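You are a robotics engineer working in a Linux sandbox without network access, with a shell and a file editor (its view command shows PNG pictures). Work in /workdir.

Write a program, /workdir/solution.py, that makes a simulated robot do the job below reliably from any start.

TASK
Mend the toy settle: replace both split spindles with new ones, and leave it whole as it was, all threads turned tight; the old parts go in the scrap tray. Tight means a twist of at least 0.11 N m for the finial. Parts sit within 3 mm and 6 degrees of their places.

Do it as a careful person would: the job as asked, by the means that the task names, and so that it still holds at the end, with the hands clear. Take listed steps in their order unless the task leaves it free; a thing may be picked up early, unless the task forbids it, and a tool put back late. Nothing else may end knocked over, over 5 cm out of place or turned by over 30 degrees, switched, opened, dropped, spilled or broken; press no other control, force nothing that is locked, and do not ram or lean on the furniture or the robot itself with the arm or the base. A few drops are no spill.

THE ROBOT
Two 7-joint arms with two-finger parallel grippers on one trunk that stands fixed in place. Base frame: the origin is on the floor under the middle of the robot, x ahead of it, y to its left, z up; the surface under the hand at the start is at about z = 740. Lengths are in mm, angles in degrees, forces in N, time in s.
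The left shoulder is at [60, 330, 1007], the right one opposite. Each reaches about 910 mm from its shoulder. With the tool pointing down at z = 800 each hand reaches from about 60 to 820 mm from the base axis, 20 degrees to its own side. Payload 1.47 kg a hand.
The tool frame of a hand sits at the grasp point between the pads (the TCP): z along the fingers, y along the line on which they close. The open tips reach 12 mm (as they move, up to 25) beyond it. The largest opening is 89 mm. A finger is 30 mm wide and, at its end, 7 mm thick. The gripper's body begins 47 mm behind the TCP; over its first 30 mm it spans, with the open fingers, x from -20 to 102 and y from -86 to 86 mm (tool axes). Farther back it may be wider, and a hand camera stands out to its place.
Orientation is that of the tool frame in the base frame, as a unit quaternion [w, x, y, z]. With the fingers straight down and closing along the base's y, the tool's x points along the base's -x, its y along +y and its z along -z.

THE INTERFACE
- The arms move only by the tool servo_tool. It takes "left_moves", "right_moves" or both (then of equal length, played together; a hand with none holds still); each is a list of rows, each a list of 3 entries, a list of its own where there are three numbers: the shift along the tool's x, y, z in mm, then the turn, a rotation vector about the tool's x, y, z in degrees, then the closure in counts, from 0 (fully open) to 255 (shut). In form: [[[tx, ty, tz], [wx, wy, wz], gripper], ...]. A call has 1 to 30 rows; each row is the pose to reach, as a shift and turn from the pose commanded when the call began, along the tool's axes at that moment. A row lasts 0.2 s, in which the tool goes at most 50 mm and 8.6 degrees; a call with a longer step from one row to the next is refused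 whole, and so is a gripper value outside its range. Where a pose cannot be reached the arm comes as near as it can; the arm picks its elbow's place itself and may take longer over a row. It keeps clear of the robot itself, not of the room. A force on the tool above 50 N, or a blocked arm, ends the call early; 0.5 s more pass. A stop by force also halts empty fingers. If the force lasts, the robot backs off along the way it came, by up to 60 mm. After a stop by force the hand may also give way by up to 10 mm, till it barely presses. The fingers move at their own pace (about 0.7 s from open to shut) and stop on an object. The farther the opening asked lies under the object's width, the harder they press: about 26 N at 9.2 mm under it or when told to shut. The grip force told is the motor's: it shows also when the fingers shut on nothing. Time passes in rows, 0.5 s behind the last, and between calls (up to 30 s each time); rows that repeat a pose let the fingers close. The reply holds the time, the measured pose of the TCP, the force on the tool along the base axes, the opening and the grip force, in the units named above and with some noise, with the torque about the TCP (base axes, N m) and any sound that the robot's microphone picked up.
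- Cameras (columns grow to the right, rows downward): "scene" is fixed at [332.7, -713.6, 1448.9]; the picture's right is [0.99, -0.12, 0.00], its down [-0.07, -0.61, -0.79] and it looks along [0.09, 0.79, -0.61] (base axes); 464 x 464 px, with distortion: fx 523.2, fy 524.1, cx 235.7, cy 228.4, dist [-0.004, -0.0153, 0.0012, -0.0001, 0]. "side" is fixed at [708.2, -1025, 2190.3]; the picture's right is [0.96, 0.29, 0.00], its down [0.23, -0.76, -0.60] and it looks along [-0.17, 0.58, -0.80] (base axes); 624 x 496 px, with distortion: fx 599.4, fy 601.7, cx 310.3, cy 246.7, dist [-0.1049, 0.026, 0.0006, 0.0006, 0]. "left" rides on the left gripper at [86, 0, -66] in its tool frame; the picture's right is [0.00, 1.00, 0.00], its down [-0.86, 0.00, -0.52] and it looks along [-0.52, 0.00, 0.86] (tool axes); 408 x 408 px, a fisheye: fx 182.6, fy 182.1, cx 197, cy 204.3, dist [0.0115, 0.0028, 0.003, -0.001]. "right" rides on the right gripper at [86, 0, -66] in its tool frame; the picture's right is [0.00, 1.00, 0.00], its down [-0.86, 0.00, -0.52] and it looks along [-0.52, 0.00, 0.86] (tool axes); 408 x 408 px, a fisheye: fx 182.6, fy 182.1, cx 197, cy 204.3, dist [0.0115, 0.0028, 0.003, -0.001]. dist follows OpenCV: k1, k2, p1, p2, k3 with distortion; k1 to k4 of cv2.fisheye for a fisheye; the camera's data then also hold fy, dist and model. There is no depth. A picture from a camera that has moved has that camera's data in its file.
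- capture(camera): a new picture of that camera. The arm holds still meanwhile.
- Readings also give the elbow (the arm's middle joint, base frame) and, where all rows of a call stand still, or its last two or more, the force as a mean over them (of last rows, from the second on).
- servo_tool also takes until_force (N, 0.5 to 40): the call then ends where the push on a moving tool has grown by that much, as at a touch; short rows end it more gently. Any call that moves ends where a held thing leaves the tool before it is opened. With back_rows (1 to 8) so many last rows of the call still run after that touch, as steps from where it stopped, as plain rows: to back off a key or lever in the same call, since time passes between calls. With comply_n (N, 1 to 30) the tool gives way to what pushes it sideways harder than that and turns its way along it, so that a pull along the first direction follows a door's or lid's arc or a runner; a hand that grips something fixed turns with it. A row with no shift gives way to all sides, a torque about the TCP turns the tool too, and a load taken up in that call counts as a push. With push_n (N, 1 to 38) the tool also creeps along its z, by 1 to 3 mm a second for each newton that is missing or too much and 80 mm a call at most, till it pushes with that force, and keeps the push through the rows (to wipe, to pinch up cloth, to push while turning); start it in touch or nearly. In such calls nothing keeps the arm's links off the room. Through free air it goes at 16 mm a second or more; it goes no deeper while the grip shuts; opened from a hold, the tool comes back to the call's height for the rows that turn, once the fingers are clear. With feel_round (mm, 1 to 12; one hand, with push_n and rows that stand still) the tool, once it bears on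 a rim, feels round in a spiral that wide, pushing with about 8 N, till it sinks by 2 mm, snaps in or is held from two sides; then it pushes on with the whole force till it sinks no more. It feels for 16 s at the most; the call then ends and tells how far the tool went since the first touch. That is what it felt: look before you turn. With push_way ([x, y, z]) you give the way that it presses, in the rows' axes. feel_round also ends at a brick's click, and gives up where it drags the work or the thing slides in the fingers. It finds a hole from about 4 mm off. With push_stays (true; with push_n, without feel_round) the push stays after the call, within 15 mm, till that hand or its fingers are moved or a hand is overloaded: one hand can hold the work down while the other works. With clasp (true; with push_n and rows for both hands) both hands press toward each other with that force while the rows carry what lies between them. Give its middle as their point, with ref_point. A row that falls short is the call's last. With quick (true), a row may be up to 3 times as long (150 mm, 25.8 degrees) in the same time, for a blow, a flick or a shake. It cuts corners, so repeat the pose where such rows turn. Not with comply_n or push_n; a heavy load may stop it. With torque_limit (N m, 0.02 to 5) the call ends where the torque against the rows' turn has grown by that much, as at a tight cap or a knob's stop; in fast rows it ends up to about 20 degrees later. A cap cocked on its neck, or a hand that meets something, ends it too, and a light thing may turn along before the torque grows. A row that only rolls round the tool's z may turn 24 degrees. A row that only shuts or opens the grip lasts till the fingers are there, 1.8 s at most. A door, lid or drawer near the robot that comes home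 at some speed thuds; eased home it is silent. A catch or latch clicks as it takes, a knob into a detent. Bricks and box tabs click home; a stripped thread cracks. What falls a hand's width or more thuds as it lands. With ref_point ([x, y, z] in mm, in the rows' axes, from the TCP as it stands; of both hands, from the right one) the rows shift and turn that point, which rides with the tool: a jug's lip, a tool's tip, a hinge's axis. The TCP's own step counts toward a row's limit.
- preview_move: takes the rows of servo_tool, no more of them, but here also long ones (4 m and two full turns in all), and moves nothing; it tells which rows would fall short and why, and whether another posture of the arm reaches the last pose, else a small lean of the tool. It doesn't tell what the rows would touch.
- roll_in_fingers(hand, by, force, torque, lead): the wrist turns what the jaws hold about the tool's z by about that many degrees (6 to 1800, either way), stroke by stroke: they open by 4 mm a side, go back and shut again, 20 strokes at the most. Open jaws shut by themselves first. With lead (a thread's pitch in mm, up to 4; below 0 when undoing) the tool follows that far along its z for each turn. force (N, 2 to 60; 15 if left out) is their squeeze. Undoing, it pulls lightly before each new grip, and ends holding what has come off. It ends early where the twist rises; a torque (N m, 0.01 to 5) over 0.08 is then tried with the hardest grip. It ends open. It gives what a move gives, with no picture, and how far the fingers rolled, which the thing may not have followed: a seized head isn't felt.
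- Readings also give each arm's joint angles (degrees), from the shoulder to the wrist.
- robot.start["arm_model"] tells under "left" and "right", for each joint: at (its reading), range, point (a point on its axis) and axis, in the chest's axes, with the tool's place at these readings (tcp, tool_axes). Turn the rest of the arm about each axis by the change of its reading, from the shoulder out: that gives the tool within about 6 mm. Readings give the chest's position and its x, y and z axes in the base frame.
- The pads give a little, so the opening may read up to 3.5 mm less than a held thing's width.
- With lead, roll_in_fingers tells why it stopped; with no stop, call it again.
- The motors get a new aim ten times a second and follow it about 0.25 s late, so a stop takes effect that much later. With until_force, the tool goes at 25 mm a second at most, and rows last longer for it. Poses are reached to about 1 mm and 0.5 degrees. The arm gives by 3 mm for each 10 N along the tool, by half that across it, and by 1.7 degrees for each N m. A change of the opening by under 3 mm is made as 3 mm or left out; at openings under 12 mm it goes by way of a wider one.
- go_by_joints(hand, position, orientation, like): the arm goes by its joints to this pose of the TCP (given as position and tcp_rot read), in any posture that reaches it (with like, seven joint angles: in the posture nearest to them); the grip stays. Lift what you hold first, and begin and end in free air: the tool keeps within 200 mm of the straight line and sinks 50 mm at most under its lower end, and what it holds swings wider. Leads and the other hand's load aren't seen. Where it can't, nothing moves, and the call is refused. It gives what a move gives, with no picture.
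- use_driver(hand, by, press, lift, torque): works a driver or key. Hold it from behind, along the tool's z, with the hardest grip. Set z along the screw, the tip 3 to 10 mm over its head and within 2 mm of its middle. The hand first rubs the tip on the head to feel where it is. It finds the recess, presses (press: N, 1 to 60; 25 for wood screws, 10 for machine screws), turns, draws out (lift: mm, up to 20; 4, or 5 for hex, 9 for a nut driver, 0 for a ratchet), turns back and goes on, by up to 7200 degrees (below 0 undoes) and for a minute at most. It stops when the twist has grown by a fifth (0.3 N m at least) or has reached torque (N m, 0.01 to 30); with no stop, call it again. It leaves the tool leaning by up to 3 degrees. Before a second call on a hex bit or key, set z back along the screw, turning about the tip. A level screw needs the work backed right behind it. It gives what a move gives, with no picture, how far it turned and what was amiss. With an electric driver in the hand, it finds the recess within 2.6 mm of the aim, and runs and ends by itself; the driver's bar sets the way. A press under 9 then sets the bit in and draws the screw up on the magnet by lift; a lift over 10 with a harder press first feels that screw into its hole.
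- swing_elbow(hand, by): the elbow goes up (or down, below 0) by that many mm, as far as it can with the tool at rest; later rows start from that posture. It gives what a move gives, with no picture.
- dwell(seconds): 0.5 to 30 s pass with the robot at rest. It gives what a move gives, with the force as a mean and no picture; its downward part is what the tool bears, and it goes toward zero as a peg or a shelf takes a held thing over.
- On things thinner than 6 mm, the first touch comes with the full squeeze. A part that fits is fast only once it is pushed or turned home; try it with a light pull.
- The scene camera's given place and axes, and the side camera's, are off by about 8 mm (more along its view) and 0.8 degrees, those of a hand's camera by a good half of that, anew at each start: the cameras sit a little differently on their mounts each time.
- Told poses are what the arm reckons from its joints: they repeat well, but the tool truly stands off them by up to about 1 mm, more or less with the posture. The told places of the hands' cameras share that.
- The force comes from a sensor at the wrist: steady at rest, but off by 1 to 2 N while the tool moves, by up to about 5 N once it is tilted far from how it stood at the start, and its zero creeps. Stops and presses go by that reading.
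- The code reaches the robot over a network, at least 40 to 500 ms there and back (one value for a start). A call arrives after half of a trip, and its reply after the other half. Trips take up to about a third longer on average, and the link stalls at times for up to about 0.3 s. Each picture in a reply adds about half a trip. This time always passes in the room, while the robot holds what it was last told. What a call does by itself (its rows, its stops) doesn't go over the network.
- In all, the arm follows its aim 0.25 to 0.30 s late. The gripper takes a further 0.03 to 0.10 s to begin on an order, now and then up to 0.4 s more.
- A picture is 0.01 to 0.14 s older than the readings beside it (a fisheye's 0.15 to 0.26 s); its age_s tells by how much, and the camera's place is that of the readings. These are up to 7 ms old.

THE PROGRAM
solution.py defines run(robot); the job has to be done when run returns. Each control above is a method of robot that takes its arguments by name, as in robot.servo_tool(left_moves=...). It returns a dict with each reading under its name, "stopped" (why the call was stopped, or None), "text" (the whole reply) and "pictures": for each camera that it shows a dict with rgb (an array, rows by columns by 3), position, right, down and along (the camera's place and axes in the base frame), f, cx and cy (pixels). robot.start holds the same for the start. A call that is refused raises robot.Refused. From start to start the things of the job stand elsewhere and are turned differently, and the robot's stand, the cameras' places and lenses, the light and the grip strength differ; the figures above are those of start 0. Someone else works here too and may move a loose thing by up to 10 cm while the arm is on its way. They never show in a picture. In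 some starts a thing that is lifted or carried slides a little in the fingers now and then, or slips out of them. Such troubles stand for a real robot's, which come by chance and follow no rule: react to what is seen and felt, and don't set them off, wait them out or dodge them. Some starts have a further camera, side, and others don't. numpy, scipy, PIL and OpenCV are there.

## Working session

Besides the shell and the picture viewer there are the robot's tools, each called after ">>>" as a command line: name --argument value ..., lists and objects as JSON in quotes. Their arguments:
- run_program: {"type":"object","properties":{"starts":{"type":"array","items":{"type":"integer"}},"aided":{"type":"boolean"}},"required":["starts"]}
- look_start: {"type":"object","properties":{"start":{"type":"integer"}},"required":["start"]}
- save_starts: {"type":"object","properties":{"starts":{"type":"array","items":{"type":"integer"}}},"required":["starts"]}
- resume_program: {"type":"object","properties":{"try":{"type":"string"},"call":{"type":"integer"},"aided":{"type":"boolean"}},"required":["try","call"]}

Start 0 reads:
t: 0.0
left_position: [348.5, 180.2, 1153.1]
left_tcp_rot: [0.0, 0.0, 1.0, 0.001]
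left_ft_force: [0.0, 0.0, 0.0]
left_ft_torque: [0.0, 0.0, 0.0]
left_gripper_width: 88.9
left_finger_force: 0.0
left_joint angles: [54.9, -28.8, -18.5, 111.4, -9.0, 96.1, -142.4]
left_elbow: [17.9, 420.2, 1288.2]
right_position: [365.4, -140.6, 1164.5]
right_tcp_rot: [0.0, 0.0, 1.0, 0.0]
right_ft_force: [0.0, 0.0, 0.0]
right_ft_torque: [0.0, 0.0, 0.0]
right_gripper_width: 88.9
right_finger_force: 0.0
right_joint angles: [60.8, -21.7, -21.4, 104.0, -7.8, 96.3, -140.0]
right_elbow: [46.0, -394.0, 1296.8]
chest position: [-0.1, -0.0, 1007.0]
chest axes: [[1.0, -0.0002, 0.0], [0.0002, 1.0, 0.0], [0.0, 0.0, 1.0]]
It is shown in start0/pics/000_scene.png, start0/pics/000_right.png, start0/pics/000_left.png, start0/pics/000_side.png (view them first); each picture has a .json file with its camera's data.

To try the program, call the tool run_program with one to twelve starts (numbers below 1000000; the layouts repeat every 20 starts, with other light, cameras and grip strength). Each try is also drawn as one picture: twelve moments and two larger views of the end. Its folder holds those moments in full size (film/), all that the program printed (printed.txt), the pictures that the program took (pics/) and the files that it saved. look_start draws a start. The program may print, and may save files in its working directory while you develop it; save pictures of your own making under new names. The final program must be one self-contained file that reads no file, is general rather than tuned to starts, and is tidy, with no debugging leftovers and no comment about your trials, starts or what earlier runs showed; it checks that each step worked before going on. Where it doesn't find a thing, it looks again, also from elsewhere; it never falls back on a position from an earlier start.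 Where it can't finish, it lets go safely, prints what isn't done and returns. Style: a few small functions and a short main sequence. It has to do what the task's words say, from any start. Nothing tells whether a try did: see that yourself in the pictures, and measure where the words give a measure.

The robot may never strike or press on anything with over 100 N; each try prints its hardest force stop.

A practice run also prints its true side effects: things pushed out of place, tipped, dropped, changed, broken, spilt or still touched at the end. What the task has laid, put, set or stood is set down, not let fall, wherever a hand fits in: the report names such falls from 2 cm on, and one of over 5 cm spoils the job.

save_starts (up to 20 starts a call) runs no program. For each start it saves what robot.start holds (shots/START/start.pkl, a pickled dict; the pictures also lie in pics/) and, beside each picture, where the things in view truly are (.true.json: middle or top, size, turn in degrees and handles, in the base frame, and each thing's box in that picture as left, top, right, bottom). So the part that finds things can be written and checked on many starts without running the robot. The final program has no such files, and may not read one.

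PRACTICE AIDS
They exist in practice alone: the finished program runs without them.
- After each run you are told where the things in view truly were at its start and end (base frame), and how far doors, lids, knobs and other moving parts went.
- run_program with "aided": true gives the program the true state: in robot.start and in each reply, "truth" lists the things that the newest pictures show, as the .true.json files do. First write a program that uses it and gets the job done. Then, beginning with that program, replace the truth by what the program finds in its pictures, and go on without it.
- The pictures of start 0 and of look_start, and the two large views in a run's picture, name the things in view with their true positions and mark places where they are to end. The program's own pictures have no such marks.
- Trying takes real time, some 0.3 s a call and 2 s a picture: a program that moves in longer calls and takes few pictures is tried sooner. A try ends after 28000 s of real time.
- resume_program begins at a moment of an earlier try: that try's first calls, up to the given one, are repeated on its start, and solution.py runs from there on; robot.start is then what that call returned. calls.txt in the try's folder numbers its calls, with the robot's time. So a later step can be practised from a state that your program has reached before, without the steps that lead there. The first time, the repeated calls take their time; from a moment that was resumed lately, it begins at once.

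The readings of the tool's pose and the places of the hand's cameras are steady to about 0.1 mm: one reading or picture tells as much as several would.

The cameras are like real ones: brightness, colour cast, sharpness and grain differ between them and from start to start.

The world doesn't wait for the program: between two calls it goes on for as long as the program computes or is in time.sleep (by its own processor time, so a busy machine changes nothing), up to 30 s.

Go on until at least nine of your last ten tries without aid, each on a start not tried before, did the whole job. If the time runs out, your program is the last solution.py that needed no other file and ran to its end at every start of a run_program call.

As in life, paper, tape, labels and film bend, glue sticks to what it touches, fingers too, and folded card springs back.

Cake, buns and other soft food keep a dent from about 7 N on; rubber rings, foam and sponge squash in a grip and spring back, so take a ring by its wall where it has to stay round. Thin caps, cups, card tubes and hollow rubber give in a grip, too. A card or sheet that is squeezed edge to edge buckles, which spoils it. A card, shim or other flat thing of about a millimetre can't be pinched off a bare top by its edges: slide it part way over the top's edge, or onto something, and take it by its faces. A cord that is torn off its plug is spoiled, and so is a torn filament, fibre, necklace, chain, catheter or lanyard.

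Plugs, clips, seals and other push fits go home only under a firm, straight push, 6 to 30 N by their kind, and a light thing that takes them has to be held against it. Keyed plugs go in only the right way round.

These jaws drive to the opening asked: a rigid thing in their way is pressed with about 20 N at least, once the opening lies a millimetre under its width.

```bash
cd /workdir; ls -laR . | head -50; cat start0/pics/*.json; nproc; python3 -c "import cv2, scipy, numpy; print(cv2.__version__, scipy.__version__, numpy.__version__)"; pip list 2>/dev/null
```

```text
.:
total 16
drwxr-xr-x  4 agent agent 4096 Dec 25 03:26 .
drwxr-xr-x 22 root  root  4096 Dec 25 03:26 ..
drwxr-xr-x  2 agent agent 4096 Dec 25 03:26 pics
drwxr-xr-x  3 agent agent 4096 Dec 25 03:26 start0

./pics:
total 8
drwxr-xr-x 2 agent agent 4096 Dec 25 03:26 .
drwxr-xr-x 4 agent agent 4096 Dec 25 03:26 ..

./start0:
total 12
drwxr-xr-x 3 agent agent 4096 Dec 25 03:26 .
drwxr-xr-x 4 agent agent 4096 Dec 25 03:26 ..
drwxr-xr-x 2 agent agent 4096 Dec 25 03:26 pics

./start0/pics:
total 1212
drwxr-xr-x 2 agent agent   4096 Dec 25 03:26 .
drwxr-xr-x 3 agent agent   4096 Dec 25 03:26 ..
-rw-r--r-- 1 agent agent    266 Jan  1  1970 000_left.json
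-rw-r--r-- 1 agent agent 209216 Jan  1  1970 000_left.png
-rw-r--r-- 1 agent agent    268 Jan  1  1970 000_right.json
-rw-r--r-- 1 agent agent 264231 Jan  1  1970 000_right.png
-rw-r--r-- 1 agent agent    276 Jan  1  1970 000_scene.json
-rw-r--r-- 1 agent agent 315024 Jan  1  1970 000_scene.png
-rw-r--r-- 1 agent agent    274 Jan  1  1970 000_side.json
-rw-r--r-- 1 agent agent 418161 Jan  1  1970 000_side.png
{"position": [261.4, 180.3, 1219.5], "right": [-0.002, 1.0, 0.0015], "down": [0.8556, 0.0009, 0.5177], "along": [0.5177, 0.0024, -0.8556], "f": 182.6, "cx": 197.0, "cy": 204.3, "fy": 182.1, "dist": [0.0115, 0.0028, 0.003, -0.001], "model": "fisheye", "age_s": 0.232}{"position": [278.4, -140.4, 1231.5], "right": [-0.0007, 1.0, -0.0005], "down": [0.856, 0.0008, 0.5171], "along": [0.5171, -0.0001, -0.856], "f": 182.6, "cx": 197.0, "cy": 204.3, "fy": 182.1, "dist": [0.0115, 0.0028, 0.003, -0.001], "model": "fisheye", "age_s": 0.195}{"position": [332.7, -713.6, 1448.9], "right": [0.9932, -0.1161, 0.0], "down": [-0.0711, -0.6084, -0.7905], "along": [0.0918, 0.7851, -0.6125], "f": 523.2, "cx": 235.7, "cy": 228.4, "fy": 524.1, "dist": [-0.004, -0.0153, 0.0012, -0.0001, 0], "model": "radial", "age_s": 0.064}{"position": [708.2, -1025.0, 2190.3], "right": [0.9572, 0.2893, 0.0], "down": [0.2305, -0.7626, -0.6045], "along": [-0.1749, 0.5786, -0.7966], "f": 599.4, "cx": 310.3, "cy": 246.7, "fy": 601.7, "dist": [-0.1049, 0.026, 0.0006, 0.0006, 0], "model": "radial", "age_s": 0.049}2
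4.12.0 1.16.1 2.3.5
```

View /workdir/start0/pics/000_scene.png

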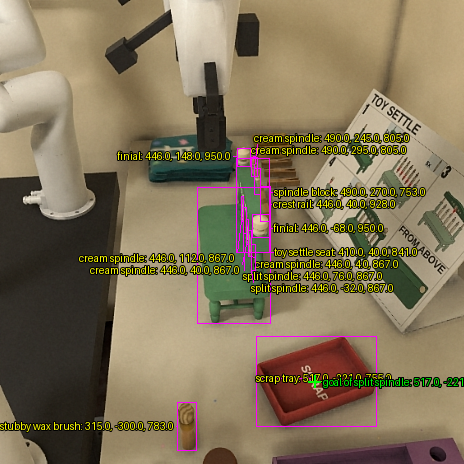

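View /workdir/start0/pics/000_right.png

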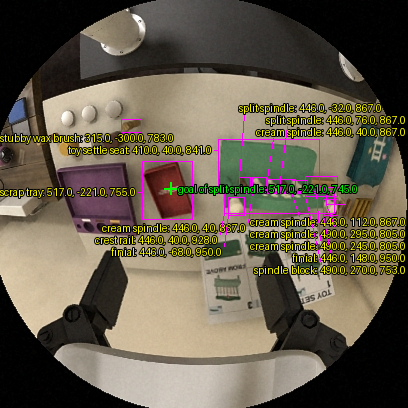

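View /workdir/start0/pics/000_left.png

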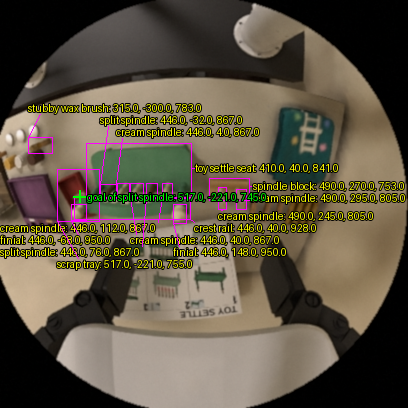

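View /workdir/start0/pics/000_side.png

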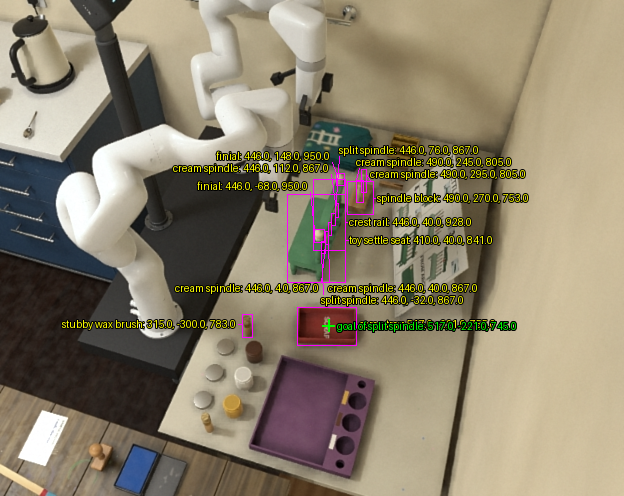

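>>> save_starts --starts '[0,1,2,3,4,5,6,7,8,9,10,11,12,13,14,15,16,17,18,19]'

```text
shots/0: start.pkl, pics/000_scene.true.json, pics/000_right.true.json, pics/000_left.true.json, pics/000_side.true.json
shots/1: start.pkl, pics/000_scene.true.json, pics/000_right.true.json, pics/000_left.true.json, pics/000_side.true.json
shots/2: start.pkl, pics/000_scene.true.json, pics/000_right.true.json, pics/000_left.true.json, pics/000_side.true.json
shots/3: start.pkl, pics/000_scene.true.json, pics/000_right.true.json, pics/000_left.true.json, pics/000_side.true.json
shots/4: start.pkl, pics/000_scene.true.json, pics/000_right.true.json, pics/000_left.true.json, pics/000_side.true.json
shots/5: start.pkl, pics/000_scene.true.json, pics/000_right.true.json, pics/000_left.true.json, pics/000_side.true.json
shots/6: start.pkl, pics/000_scene.true.json, pics/000_right.true.json, pics/000_left.true.json, pics/000_side.true.json
shots/7: start.pkl, pics/000_scene.true.json, pics/000_right.true.json, pics/000_left.true.json, pics/000_side.true.json
shots/8: start.pkl, pics/000_scene.true.json, pics/000_right.true.json, pics/000_left.true.json, pics/000_side.true.json
shots/9: start.pkl, pics/000_scene.true.json, pics/000_right.true.json, pics/000_left.true.json, pics/000_side.true.json
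shots/10: start.pkl, pics/000_scene.true.json, pics/000_right.true.json, pics/000_left.true.json, pics/000_side.true.json
shots/11: start.pkl, pics/000_scene.true.json, pics/000_right.true.json, pics/000_left.true.json, pics/000_side.true.json
shots/12: start.pkl, pics/000_scene.true.json, pics/000_right.true.json, pics/000_left.true.json, pics/000_side.true.json
shots/13: start.pkl, pics/000_scene.true.json, pics/000_right.true.json, pics/000_left.true.json, pics/000_side.true.json
shots/14: start.pkl, pics/000_scene.true.json, pics/000_right.true.json, pics/000_left.true.json, pics/000_side.true.json
shots/15: start.pkl, pics/000_scene.true.json, pics/000_right.true.json, pics/000_left.true.json, pics/000_side.true.json
shots/16: start.pkl, pics/000_scene.true.json, pics/000_right.true.json, pics/000_left.true.json, pics/000_side.true.json
shots/17: start.pkl, pics/000_scene.true.json, pics/000_right.true.json, pics/000_left.true.json, pics/000_side.true.json
shots/18: start.pkl, pics/000_scene.true.json, pics/000_right.true.json, pics/000_left.true.json, pics/000_side.true.json
shots/19: start.pkl, pics/000_scene.true.json, pics/000_right.true.json, pics/000_left.true.json, pics/000_side.true.json
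```

```bash
cd /workdir; ls -la shots/0 shots/0/pics; cat shots/0/pics/000_scene.true.json; echo; python3 -c "
import pickle
s=pickle.load(open('shots/0/start.pkl','rb'))
for k,v in s.items():
    if k=='pictures':
        for c,p in v.items(): print(c,{a:(b if a!='rgb' else b.shape) for a,b in p.items()})
    else: print(k,v)
"
```

```text
shots/0:
total 2532
drwxr-xr-x  3 agent agent    4096 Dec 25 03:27 .
drwxr-xr-x 22 agent agent    4096 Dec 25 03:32 ..
drwxr-xr-x  2 agent agent    4096 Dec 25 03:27 pics
-rw-r--r--  1 agent agent 2578654 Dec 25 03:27 start.pkl

shots/0/pics:
total 1196
drwxr-xr-x 2 agent agent   4096 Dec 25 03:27 .
drwxr-xr-x 3 agent agent   4096 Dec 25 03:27 ..
-rw-r--r-- 1 agent agent    266 Jan  1  1970 000_left.json
-rw-r--r-- 1 agent agent 193506 Jan  1  1970 000_left.png
-rw-r--r-- 1 agent agent   2509 Jan  1  1970 000_left.true.json
-rw-r--r-- 1 agent agent    268 Jan  1  1970 000_right.json
-rw-r--r-- 1 agent agent 258255 Jan  1  1970 000_right.png
-rw-r--r-- 1 agent agent   2517 Jan  1  1970 000_right.true.json
-rw-r--r-- 1 agent agent    276 Jan  1  1970 000_scene.json
-rw-r--r-- 1 agent agent 310110 Jan  1  1970 000_scene.png
-rw-r--r-- 1 agent agent   2517 Jan  1  1970 000_scene.true.json
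-rw-r--r-- 1 agent agent    274 Jan  1  1970 000_side.json
-rw-r--r-- 1 agent agent 413021 Jan  1  1970 000_side.png
-rw-r--r-- 1 agent agent   2517 Jan  1  1970 000_side.true.json
{"time_s": 0.0, "things": [{"name": "toy settle seat", "centre": [410.0, 40.0, 841.0], "size": [250.0, 110.0, 203.0], "yaw": -90.0, "tilt": 0, "foot_top_z": [740.0, 943.0], "box": [197, 187, 270, 323]}, {"name": "cream spindle", "centre": [446.0, 112.0, 867.0], "size": [15.0, 15.0, 109.0], "yaw": -90.0, "tilt": 0, "foot_top_z": [813.0, 922.0], "box": [241, 196, 243, 221]}, {"name": "cream spindle", "centre": [490.0, 295.0, 805.0], "size": [15.0, 15.0, 109.0], "yaw": -90.0, "tilt": 0, "foot_top_z": [751.0, 860.0], "box": [251, 157, 257, 176]}, {"name": "cream spindle", "centre": [446.0, 40.0, 867.0], "size": [15.0, 15.0, 109.0], "yaw": -90.0, "tilt": 0, "foot_top_z": [813.0, 922.0], "box": [246, 219, 248, 244]}, {"name": "cream spindle", "centre": [446.0, 4.0, 867.0], "size": [15.0, 15.0, 109.0], "yaw": -90.0, "tilt": 0, "foot_top_z": [813.0, 922.0], "box": [248, 230, 251, 256]}, {"name": "cream spindle", "centre": [490.0, 245.0, 805.0], "size": [15.0, 15.0, 109.0], "yaw": -90.0, "tilt": 0, "foot_top_z": [751.0, 860.0], "box": [254, 168, 260, 194]}, {"name": "crest rail", "centre": [446.0, 40.0, 928.0], "size": [250.0, 24.0, 40.0], "yaw": -90.0, "tilt": 0, "foot_top_z": [908.0, 948.0], "box": [236, 158, 269, 252]}, {"name": "finial", "centre": [446.0, 148.0, 950.0], "size": [25.0, 25.0, 32.0], "yaw": -90.0, "tilt": 0, "foot_top_z": [934.0, 966.0], "box": [237, 148, 250, 166]}, {"name": "finial", "centre": [446.0, -68.0, 950.0], "size": [25.0, 25.0, 32.0], "yaw": -90.0, "tilt": 0, "foot_top_z": [934.0, 966.0], "box": [252, 214, 269, 237]}, {"name": "split spindle", "centre": [446.0, 76.0, 867.0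], "size": [15.0, 15.0, 109.0], "yaw": -90.0, "tilt": 0, "foot_top_z": [813.0, 922.0], "box": [243, 207, 246, 233]}, {"name": "split spindle", "centre": [446.0, -32.0, 867.0], "size": [15.0, 15.0, 109.0], "yaw": -90.0, "tilt": 0, "foot_top_z": [813.0, 922.0], "box": [251, 244, 255, 270]}, {"name": "scrap", "top": [517.0, -221.0, 745.0], "size": [92.0, 152.0], "yaw": -75.0}, {"name": "stubby wax brush", "centre": [315.0, -300.0, 783.0], "size": [22.0, 22.0, 87.0], "yaw": -90.0, "tilt": 0, "foot_top_z": [740.0, 827.0], "box": [177, 402, 196, 450]}, {"name": "spindle block", "centre": [490.0, 270.0, 753.0], "size": [110.0, 56.0, 26.0], "yaw": -90.0, "tilt": 0, "foot_top_z": [740.0, 766.0], "box": [260, 186, 270, 221]}, {"name": "scrap tray", "centre": [517.0, -221.0, 755.0], "size": [100.0, 160.0, 30.0], "yaw": -75.0, "tilt": 0, "foot_top_z": [740.0, 770.0], "box": [256, 336, 376, 426]}]}
stopped None
text t: 0.0
left_position: [348.5, 180.2, 1153.1]
left_tcp_rot: [0.0, 0.0, 1.0, 0.001]
left_ft_force: [0.0, 0.0, 0.0]
left_ft_torque: [0.0, 0.0, 0.0]
left_gripper_width: 88.9
left_finger_force: 0.0
left_joint angles: [54.9, -28.8, -18.5, 111.4, -9.0, 96.1, -142.4]
left_elbow: [17.9, 420.2, 1288.2]
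right_position: [365.4, -140.6, 1164.5]
right_tcp_rot: [0.0, 0.0, 1.0, 0.0]
right_ft_force: [0.0, 0.0, 0.0]
right_ft_torque: [0.0, 0.0, 0.0]
right_gripper_width: 88.9
right_finger_force: 0.0
right_joint angles: [60.8, -21.7, -21.4, 104.0, -7.8, 96.3, -140.0]
right_elbow: [46.0, -394.0, 1296.8]
chest position: [-0.1, -0.0, 1007.0]
chest axes: [[1.0, -0.0002, 0.0], [0.0002, 1.0, 0.0], [0.0, 0.0, 1.0]]
t 0.0
left_position [348.5, 180.2, 1153.1]
left_tcp_rot [0.0, 0.0, 1.0, 0.001]
left_ft_force [0.0, 0.0, 0.0]
left_ft_torque [0.0, 0.0, 0.0]
left_gripper_width 88.9
left_finger_force 0.0
left_joint angles [54.9, -28.8, -18.5, 111.4, -9.0, 96.1, -142.4]
left_elbow [17.9, 420.2, 1288.2]
right_position [365.4, -140.6, 1164.5]
right_tcp_rot [0.0, 0.0, 1.0, 0.0]
right_ft_force [0.0, 0.0, 0.0]
right_ft_torque [0.0, 0.0, 0.0]
right_gripper_width 88.9
right_finger_force 0.0
right_joint angles [60.8, -21.7, -21.4, 104.0, -7.8, 96.3, -140.0]
right_elbow [46.0, -394.0, 1296.8]
chest position [-0.1, -0.0, 1007.0]
chest axes [[1.0, -0.0002, 0.0], [0.0002, 1.0, 0.0], [0.0, 0.0, 1.0]]
scene {'position': array([ 332.7, -713.6, 1448.9]), 'right': array([ 0.9932, -0.1161,  0.    ]), 'down': array([-0.0711, -0.6084, -0.7905]), 'along': array([ 0.0918,  0.7851, -0.6125]), 'f': 523.2, 'cx': 235.7, 'cy': 228.4, 'fy': 524.1, 'dist': array([-0.004 , -0.0153,  0.0012, -0.0001,  0.    ]), 'model': 'radial', 'age_s': 0.064, 'rgb': (464, 464, 3)}
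right {'position': array([ 278.4, -140.4, 1231.5]), 'right': array([-7.e-04,  1.e+00, -5.e-04]), 'down': array([8.560e-01, 8.000e-04, 5.171e-01]), 'along': array([ 5.171e-01, -1.000e-04, -8.560e-01]), 'f': 182.6, 'cx': 197.0, 'cy': 204.3, 'fy': 182.1, 'dist': array([ 0.0115,  0.0028,  0.003 , -0.001 ]), 'model': 'fisheye', 'age_s': 0.195, 'rgb': (408, 408, 3)}
left {'position': array([ 261.4,  180.3, 1219.5]), 'right': array([-0.002 ,  1.    ,  0.0015]), 'down': array([0.8556, 0.0009, 0.5177]), 'along': array([ 0.5177,  0.0024, -0.8556]), 'f': 182.6, 'cx': 197.0, 'cy': 204.3, 'fy': 182.1, 'dist': array([ 0.0115,  0.0028,  0.003 , -0.001 ]), 'model': 'fisheye', 'age_s': 0.232, 'rgb': (408, 408, 3)}
side {'position': array([  708.2, -1025. ,  2190.3]), 'right': array([0.9572, 0.2893, 0.    ]), 'down': array([ 0.2305, -0.7626, -0.6045]), 'along': array([-0.1749,  0.5786, -0.7966]), 'f': 599.4, 'cx': 310.3, 'cy': 246.7, 'fy': 601.7, 'dist': array([-0.1049,  0.026 ,  0.0006,  0.0006,  0.    ]), 'model': 'radial', 'age_s': 0.049, 'rgb': (496, 624, 3)}
arm_model {'left': {'at': [54.93, -28.84, -18.53, 111.43, -8.98, 96.09, -142.36], 'range': [[-175.0, 175.0], [-116.0, 118.0], [-175.0, 175.0], [-3.0, 181.0], [-175.0, 175.0], [-95.0, 178.0], [-175.0, 175.0]], 'point': [[60.0, 330.0, 0.0], [60.0, 330.0, 0.0], [-21.2, 445.7, 256.7], [17.5, 419.6, 280.7], [288.1, 226.0, 393.0], [288.1, 226.0, 393.0], [348.4, 179.8, 295.9]], 'axis': [[0.0, 0.0, -1.0], [0.8185, 0.5745, 0.0], [0.2771, -0.3948, -0.876], [0.6161, 0.7726, -0.1533], [-0.7876, 0.6071, -0.1056], [0.6104, 0.7921, 0.0019], [-0.0007, -0.0018, 1.0]], 'slides': [False, False, False, False, False, False, False], 'tcp': [348.5, 180.1, 146.1], 'tool_axes': [[-1.0, -0.0004, -0.0007], [-0.0004, 1.0, 0.0018], [0.0007, 0.0018, -1.0]]},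 'right': {'at': [60.8, -21.75, -21.38, 103.99, -7.85, 96.32, -140.01], 'range': [[-175.0, 175.0], [-116.0, 118.0], [-175.0, 175.0], [-3.0, 181.0], [-175.0, 175.0], [-95.0, 178.0], [-175.0, 175.0]], 'point': [[60.0, -330.0, 0.0], [60.0, -330.0, 0.0], [7.0, -424.8, 272.1], [45.9, -394.5, 290.3], [307.1, -189.3, 404.3], [307.1, -189.3, 404.3], [365.4, -140.6, 307.3]], 'axis': [[0.0, 0.0, 1.0], [-0.8729, 0.4878, 0.0], [-0.1808, -0.3235, 0.9288], [-0.6478, 0.7498, 0.1351], [0.7618, 0.6383, 0.1102], [-0.6422, 0.7666, -0.0006], [0.0005, -0.0004, -1.0]], 'slides': [False, False, False, False, False, False, False], 'tcp': [365.5, -140.6, 157.5], 'tool_axes': [[-1.0, 0.0006, -0.0005], [0.0006, 1.0, -0.0004], [0.0005, -0.0004, -1.0]]}}
```

```bash
cd /workdir; python3 -c "
import json,glob,pickle
for s in range(20):
    T={}
    print('== start',s)
    seen=[]
    for f in sorted(glob.glob(f'shots/{s}/pics/*.true.json')):
        for t in json.load(open(f))['things']:
            k=(t['name'],tuple(t.get('centre',t.get('top'))))
            if k in seen: continue
            seen.append(k)
            T[k]=t
    for k in sorted(T):
        t=T[k]
        print('  ',k[0],k[1],t['size'],t['yaw'],t.get('foot_top_z'))
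    st=pickle.load(open(f'shots/{s}/start.pkl','rb'))
    print(st['left_position'],st['right_position'],st['chest position'],list(st['pictures']), st['pictures']['scene']['position'],st['pictures']['left']['rgb'].shape)
" | head -150
```

```text
== start 0
   cream spindle (446.0, 4.0, 867.0) [15.0, 15.0, 109.0] -90.0 [813.0, 922.0]
   cream spindle (446.0, 40.0, 867.0) [15.0, 15.0, 109.0] -90.0 [813.0, 922.0]
   cream spindle (446.0, 112.0, 867.0) [15.0, 15.0, 109.0] -90.0 [813.0, 922.0]
   cream spindle (490.0, 245.0, 805.0) [15.0, 15.0, 109.0] -90.0 [751.0, 860.0]
   cream spindle (490.0, 295.0, 805.0) [15.0, 15.0, 109.0] -90.0 [751.0, 860.0]
   crest rail (446.0, 40.0, 928.0) [250.0, 24.0, 40.0] -90.0 [908.0, 948.0]
   finial (446.0, -68.0, 950.0) [25.0, 25.0, 32.0] -90.0 [934.0, 966.0]
   finial (446.0, 148.0, 950.0) [25.0, 25.0, 32.0] -90.0 [934.0, 966.0]
   scrap (517.0, -221.0, 745.0) [92.0, 152.0] -75.0 None
   scrap tray (517.0, -221.0, 755.0) [100.0, 160.0, 30.0] -75.0 [740.0, 770.0]
   spindle block (490.0, 270.0, 753.0) [110.0, 56.0, 26.0] -90.0 [740.0, 766.0]
   split spindle (446.0, -32.0, 867.0) [15.0, 15.0, 109.0] -90.0 [813.0, 922.0]
   split spindle (446.0, 76.0, 867.0) [15.0, 15.0, 109.0] -90.0 [813.0, 922.0]
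   stubby wax brush (315.0, -300.0, 783.0) [22.0, 22.0, 87.0] -90.0 [740.0, 827.0]
   toy settle seat (410.0, 40.0, 841.0) [250.0, 110.0, 203.0] -90.0 [740.0, 943.0]
[348.5, 180.2, 1153.1] [365.4, -140.6, 1164.5] [-0.1, -0.0, 1007.0] ['scene', 'right', 'left', 'side'] [ 332.7 -713.6 1448.9] (408, 408, 3)
== start 1
   cream spindle (446.0, 4.0, 867.0) [15.0, 15.0, 109.0] -90.0 [813.0, 922.0]
   cream spindle (446.0, 40.0, 867.0) [15.0, 15.0, 109.0] -90.0 [813.0, 922.0]
   cream spindle (446.0, 112.0, 867.0) [15.0, 15.0, 109.0] -90.0 [813.0, 922.0]
   cream spindle (511.0, 286.0, 805.0) [15.0, 15.0, 109.0] -84.0 [751.0, 860.0]
   cream spindle (516.0, 236.0, 805.0) [15.0, 15.0, 109.0] -84.0 [751.0, 860.0]
   crest rail (446.0, 40.0, 928.0) [250.0, 24.0, 40.0] -90.0 [908.0, 948.0]
   finial (446.0, -68.0, 950.0) [25.0, 25.0, 32.0] -90.0 [934.0, 966.0]
   finial (446.0, 148.0, 950.0) [25.0, 25.0, 32.0] -90.0 [934.0, 966.0]
   scrap (517.0, -249.0, 745.0) [92.0, 152.0] -101.0 None
   split spindle (446.0, -32.0, 867.0) [15.0, 15.0, 109.0] -90.0 [813.0, 922.0]
   split spindle (446.0, 76.0, 867.0) [15.0, 15.0, 109.0] -90.0 [813.0, 922.0]
   stubby wax brush (315.0, -300.0, 783.0) [22.0, 22.0, 87.0] -90.0 [740.0, 827.0]
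   toy settle seat (410.0, 40.0, 841.0) [250.0, 110.0, 203.0] -90.0 [740.0, 943.0]
[346.1, 183.4, 1175.0] [370.8, -126.3, 1159.7] [0.1, -0.0, 1006.9] ['scene', 'right', 'left', 'side'] [ 287.  -729.  1441.4] (408, 408, 3)
== start 2
   cream spindle (446.0, 4.0, 867.0) [15.0, 15.0, 109.0] -90.0 [813.0, 922.0]
   cream spindle (446.0, 40.0, 867.0) [15.0, 15.0, 109.0] -90.0 [813.0, 922.0]
   cream spindle (446.0, 112.0, 867.0) [15.0, 15.0, 109.0] -90.0 [813.0, 922.0]
   cream spindle (511.0, 289.0, 805.0) [15.0, 15.0, 109.0] -88.0 [751.0, 860.0]
   cream spindle (513.0, 239.0, 805.0) [15.0, 15.0, 109.0] -88.0 [751.0, 860.0]
   crest rail (446.0, 40.0, 928.0) [250.0, 24.0, 40.0] -90.0 [908.0, 948.0]
   finial (446.0, -68.0, 950.0) [25.0, 25.0, 32.0] -90.0 [934.0, 966.0]
   finial (446.0, 148.0, 950.0) [25.0, 25.0, 32.0] -90.0 [934.0, 966.0]
   scrap (540.0, -211.0, 745.0) [92.0, 152.0] -98.0 None
   scrap tray (540.0, -211.0, 755.0) [100.0, 160.0, 30.0] -98.0 [740.0, 770.0]
   split spindle (446.0, -32.0, 867.0) [15.0, 15.0, 109.0] -90.0 [813.0, 922.0]
   split spindle (446.0, 76.0, 867.0) [15.0, 15.0, 109.0] -90.0 [813.0, 922.0]
   stubby wax brush (315.0, -300.0, 783.0) [22.0, 22.0, 87.0] -90.0 [740.0, 827.0]
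   toy settle seat (410.0, 40.0, 841.0) [250.0, 110.0, 203.0] -90.0 [740.0, 943.0]
[342.8, 189.1, 1207.4] [378.5, -100.2, 1133.7] [-0.0, 0.1, 1006.9] ['scene', 'right', 'left', 'side'] [ 139.2 -674.3 1420. ] (408, 408, 3)
== start 3
   cream spindle (446.0, 4.0, 867.0) [15.0, 15.0, 109.0] -90.0 [813.0, 922.0]
   cream spindle (446.0, 40.0, 867.0) [15.0, 15.0, 109.0] -90.0 [813.0, 922.0]
   cream spindle (446.0, 112.0, 867.0) [15.0, 15.0, 109.0] -90.0 [813.0, 922.0]
   cream spindle (523.0, 281.0, 805.0) [15.0, 15.0, 109.0] -84.0 [751.0, 860.0]
   cream spindle (528.0, 232.0, 805.0) [15.0, 15.0, 109.0] -84.0 [751.0, 860.0]
   crest rail (446.0, 40.0, 928.0) [250.0, 24.0, 40.0] -90.0 [908.0, 948.0]
   finial (446.0, -68.0, 950.0) [25.0, 25.0, 32.0] -90.0 [934.0, 966.0]
   finial (446.0, 148.0, 950.0) [25.0, 25.0, 32.0] -90.0 [934.0, 966.0]
   scrap (575.0, -246.0, 745.0) [92.0, 152.0] -70.0 None
   spindle block (525.0, 256.0, 753.0) [110.0, 56.0, 26.0] -84.0 [740.0, 766.0]
   split spindle (446.0, -32.0, 867.0) [15.0, 15.0, 109.0] -90.0 [813.0, 922.0]
   split spindle (446.0, 76.0, 867.0) [15.0, 15.0, 109.0] -90.0 [813.0, 922.0]
   stubby wax brush (315.0, -300.0, 783.0) [22.0, 22.0, 87.0] -90.0 [740.0, 827.0]
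   toy settle seat (410.0, 40.0, 841.0) [250.0, 110.0, 203.0] -90.0 [740.0, 943.0]
[364.3, 145.0, 1122.9] [368.1, -132.6, 1164.0] [-0.1, 0.1, 1006.8] ['scene', 'right', 'left', 'side'] [ 259.2 -661.9 1582.6] (408, 408, 3)
== start 4
   brown wax pot (405.0, -360.0, 766.0) [46.0, 46.0, 52.0] -90.0 [740.0, 792.0]
   cream spindle (496.0, 4.0, 867.0) [15.0, 15.0, 109.0] -90.0 [813.0, 922.0]
   cream spindle (496.0, 40.0, 867.0) [15.0, 15.0, 109.0] -90.0 [813.0, 922.0]
   cream spindle (496.0, 112.0, 867.0) [15.0, 15.0, 109.0] -90.0 [813.0, 922.0]
   cream spindle (560.0, 299.0, 805.0) [15.0, 15.0, 109.0] -81.0 [751.0, 860.0]
   cream spindle (568.0, 250.0, 805.0) [15.0, 15.0, 109.0] -81.0 [751.0, 860.0]
   crest rail (496.0, 40.0, 928.0) [250.0, 24.0, 40.0] -90.0 [908.0, 948.0]
   finial (496.0, -68.0, 950.0) [25.0, 25.0, 32.0] -90.0 [934.0, 966.0]
   finial (496.0, 148.0, 950.0) [25.0, 25.0, 32.0] -90.0 [934.0, 966.0]
   scrap (614.0, -244.0, 745.0) [92.0, 152.0] -97.0 None
   split spindle (496.0, -32.0, 867.0) [15.0, 15.0, 109.0] -90.0 [813.0, 922.0]
   split spindle (496.0, 76.0, 867.0) [15.0, 15.0, 109.0] -90.0 [813.0, 922.0]
   stubby wax brush (365.0, -300.0, 783.0) [22.0, 22.0, 87.0] -90.0 [740.0, 827.0]
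   toy settle seat (460.0, 40.0, 841.0) [250.0, 110.0, 203.0] -90.0 [740.0, 943.0]
   wax pot lid (320.0, -360.0, 746.0) [48.0, 48.0, 12.0] -90.0 [740.0, 752.0]
[362.0, 148.9, 1181.9] [361.7, -151.7, 1124.5] [0.1, 0.2, 1007.0] ['scene', 'right', 'left', 'side'] [ -22.     7.2 1489.7] (408, 408, 3)
== start 5
   cream spindle (446.0, 4.0, 867.0) [15.0, 15.0, 109.0] -90.0 [813.0, 922.0]
   cream spindle (446.0, 40.0, 867.0) [15.0, 15.0, 109.0] -90.0 [813.0, 922.0]
   cream spindle (446.0, 112.0, 867.0) [15.0, 15.0, 109.0] -90.0 [813.0, 922.0]
   cream spindle (525.0, 230.0, 805.0) [15.0, 15.0, 109.0] -93.0 [751.0, 860.0]
   cream spindle (528.0, 280.0, 805.0) [15.0, 15.0, 109.0] -93.0 [751.0, 860.0]
   crest rail (446.0, 40.0, 928.0) [250.0, 24.0, 40.0] -90.0 [908.0, 948.0]
   finial (446.0, -68.0, 950.0) [25.0, 25.0, 32.0] -90.0 [934.0, 966.0]
   finial (446.0, 148.0, 950.0) [25.0, 25.0, 32.0] -90.0 [934.0, 966.0]
   scrap (491.0, -232.0, 745.0) [92.0, 152.0] -88.0 None
   spindle block (527.0, 255.0, 753.0) [110.0, 56.0, 26.0] -93.0 [740.0, 766.0]
   split spindle (446.0, -32.0, 867.0) [15.0, 15.0, 109.0] -90.0 [813.0, 922.0]
   split spindle (446.0, 76.0, 867.0) [15.0, 15.0, 109.0] -90.0 [813.0, 922.0]
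   stubby wax brush (315.0, -300.0, 783.0) [22.0, 22.0, 87.0] -90.0 [740.0, 827.0]
   toy settle seat (410.0, 40.0, 841.0) [250.0, 110.0, 203.0] -90.0 [740.0, 943.0]
[367.2, 136.3, 1138.6] [377.1, -103.8, 1169.8] [-0.1, 0.1, 1007.0] ['scene', 'right', 'left', 'side'] [ 718.9 -578.3 1568.1] (408, 408, 3)
== start 6
   cream spindle (446.0, 54.0, 867.0) [15.0, 15.0, 109.0] -90.0 [813.0, 922.0]
   cream spindle (446.0, 90.0, 867.0) [15.0, 15.0, 109.0] -90.0 [813.0, 922.0]
   cream spindle (446.0, 162.0, 867.0) [15.0, 15.0, 109.0] -90.0 [813.0, 922.0]
   cream spindle (497.0, 344.0, 805.0) [15.0, 15.0, 109.0] -88.0 [751.0, 860.0]
   cream spindle (498.0, 294.0, 805.0) [15.0, 15.0, 109.0] -88.0 [751.0, 860.0]
   crest rail (446.0, 90.0, 928.0) [250.0, 24.0, 40.0] -90.0 [908.0, 948.0]
   finial (446.0, -18.0, 950.0) [25.0, 25.0, 32.0] -90.0 [934.0, 966.0]
   finial (446.0, 198.0, 950.0) [25.0, 25.0, 32.0] -90.0 [934.0, 966.0]
   scrap (532.0, -157.0, 745.0) [92.0, 152.0] -77.0 None
   split spindle (446.0, 18.0, 867.0) [15.0, 15.0, 109.0] -90.0 [813.0, 922.0]
   split spindle (446.0, 126.0, 867.0) [15.0, 15.0, 109.0] -90.0 [813.0, 922.0]
   toy settle seat (410.0, 90.0, 841.0) [250.0, 110.0, 203.0] -90.0 [740.0, 943.0]
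[327.3, 215.1, 1212.7] [386.0, -64.5, 1216.6] [-0.0, 0.1, 1007.2] ['scene', 'right', 'left', 'side'] [  81.3 -605.5 1413.4] (408, 408, 3)
== start 7
   cream spindle (496.0, 4.0, 867.0) [15.0, 15.0, 109.0] -90.0 [813.0, 922.0]
   cream spindle (496.0, 40.0, 867.0) [15.0, 15.0, 109.0] -90.0 [813.0, 922.0]
   cream spindle (496.0, 112.0, 867.0) [15.0, 15.0, 109.0] -90.0 [813.0, 922.0]
   cream spindle (540.0, 245.0, 805.0) [15.0, 15.0, 109.0] -90.0 [751.0, 860.0]
   cream spindle (540.0, 295.0, 805.0) [15.0, 15.0, 109.0] -90.0 [751.0, 860.0]
   crest rail (496.0, 40.0, 928.0) [250.0, 24.0, 40.0] -90.0 [908.0, 948.0]
   finial (496.0, -68.0, 950.0) [25.0, 25.0, 32.0] -90.0 [934.0, 966.0]
   finial (496.0, 148.0, 950.0) [25.0, 25.0, 32.0] -90.0 [934.0, 966.0]
   scrap (558.0, -253.0, 745.0) [92.0, 152.0] -97.0 None
   split spindle (496.0, -32.0, 867.0) [15.0, 15.0, 109.0] -90.0 [813.0, 922.0]
   split spindle (496.0, 76.0, 867.0) [15.0, 15.0, 109.0] -90.0 [813.0, 922.0]
   toy settle seat (460.0, 40.0, 841.0) [250.0, 110.0, 203.0] -90.0 [740.0, 943.0]
[365.1, 141.2, 1191.5] [372.5, -121.5, 1210.8] [-0.0, -0.0, 1007.1] ['scene', 'right', 'left', 'side'] [ 180.5 -821.4 1842. ] (408, 408, 3)
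== start 8
   cream spindle (546.0, 4.0, 867.0) [15.0, 15.0, 109.0] -90.0 [813.0, 922.0]
   cream spindle (546.0, 40.0, 867.0) [15.0, 15.0, 109.0] -90.0 [813.0, 922.0]
   cream spindle (546.0, 112.0, 867.0) [15.0, 15.0, 109.0] -90.0 [813.0, 922.0]
   cream spindle (590.0, 245.0, 805.0) [15.0, 15.0, 109.0] -90.0 [751.0, 860.0]
   cream spindle (590.0, 295.0, 805.0) [15.0, 15.0, 109.0] -90.0 [751.0, 860.0]
   crest rail (546.0, 40.0, 928.0) [250.0, 24.0, 40.0] -90.0 [908.0, 948.0]
   finial (546.0, -68.0, 950.0) [25.0, 25.0, 32.0] -90.0 [934.0, 966.0]
   finial (546.0, 148.0, 950.0) [25.0, 25.0, 32.0] -90.0 [934.0, 966.0]
   scrap (674.0, -229.0, 745.0) [92.0, 152.0] -103.0 None
   split spindle (546.0, -32.0, 867.0) [15.0, 15.0, 109.0] -90.0 [813.0, 922.0]
   split spindle (546.0, 76.0, 867.0) [15.0, 15.0, 109.0] -90.0 [813.0, 922.0]
   stubby wax brush (415.0, -300.0, 783.0) [22.0, 22.0, 87.0] -90.0 [740.0, 827.0]
   toy settle seat (510.0, 40.0, 841.0) [250.0, 110.0, 203.0] -90.0 [740.0, 943.0]
[342.1, 190.6, 1170.7] [364.6, -143.5, 1193.6] [0.1, -0.2, 1006.9] ['scene', 'right', 'left', 'side'] [ -180.9 -1199.3  1869.7] (408, 408, 3)
== start 9
   cream spindle (446.0, 4.0, 867.0) [15.0, 15.0, 109.0] -90.0 [813.0, 922.0]
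   cream spindle (446.0, 40.0, 867.0) [15.0, 15.0, 109.0] -90.0 [813.0, 922.0]
   cream spindle (446.0, 112.0, 867.0) [15.0, 15.0, 109.0] -90.0 [813.0, 922.0]
   cream spindle (490.0, 245.0, 805.0) [15.0, 15.0, 109.0] -90.0 [751.0, 860.0]
   cream spindle (490.0, 295.0, 805.0) [15.0, 15.0, 109.0] -90.0 [751.0, 860.0]
   crest rail (446.0, 40.0, 928.0) [250.0, 24.0, 40.0] -90.0 [908.0, 948.0]
   finial (446.0, -68.0, 950.0) [25.0, 25.0, 32.0] -90.0 [934.0, 966.0]
   finial (446.0, 148.0, 950.0) [25.0, 25.0, 32.0] -90.0 [934.0, 966.0]
   scrap (515.0, -221.0, 745.0) [92.0, 152.0] -94.0 NoneTraceback (most recent call last):
  File "<string>", line 15, in <module>
    print('  ',k[0],k[1],t['size'],t['yaw'],t.get('foot_top_z'))
    ~~~~~^^^^^^^^^^^^^^^^^^^^^^^^^^^^^^^^^^^^^^^^^^^^^^^^^^^^^^^
BrokenPipeError: [Errno 32] Broken pipe
```

```bash
cd /workdir; mkdir -p v; python3 -c "
from PIL import Image
im=Image.open('shots/0/pics/000_scene.png'); im.resize((1392,1392),Image.LANCZOS).save('v/a.png')
im=Image.open('shots/0/pics/000_right.png'); im.resize((1224,1224),Image.LANCZOS).save('v/b.png')
W=Image.new('RGB',(5*400,4*400))
for s in range(20):
    W.paste(Image.open(f'shots/{s}/pics/000_scene.png').resize((400,400),Image.LANCZOS),((s%5)*400,(s//5)*400))
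W.save('v/c.png')
"
```

```text
(no output)
```

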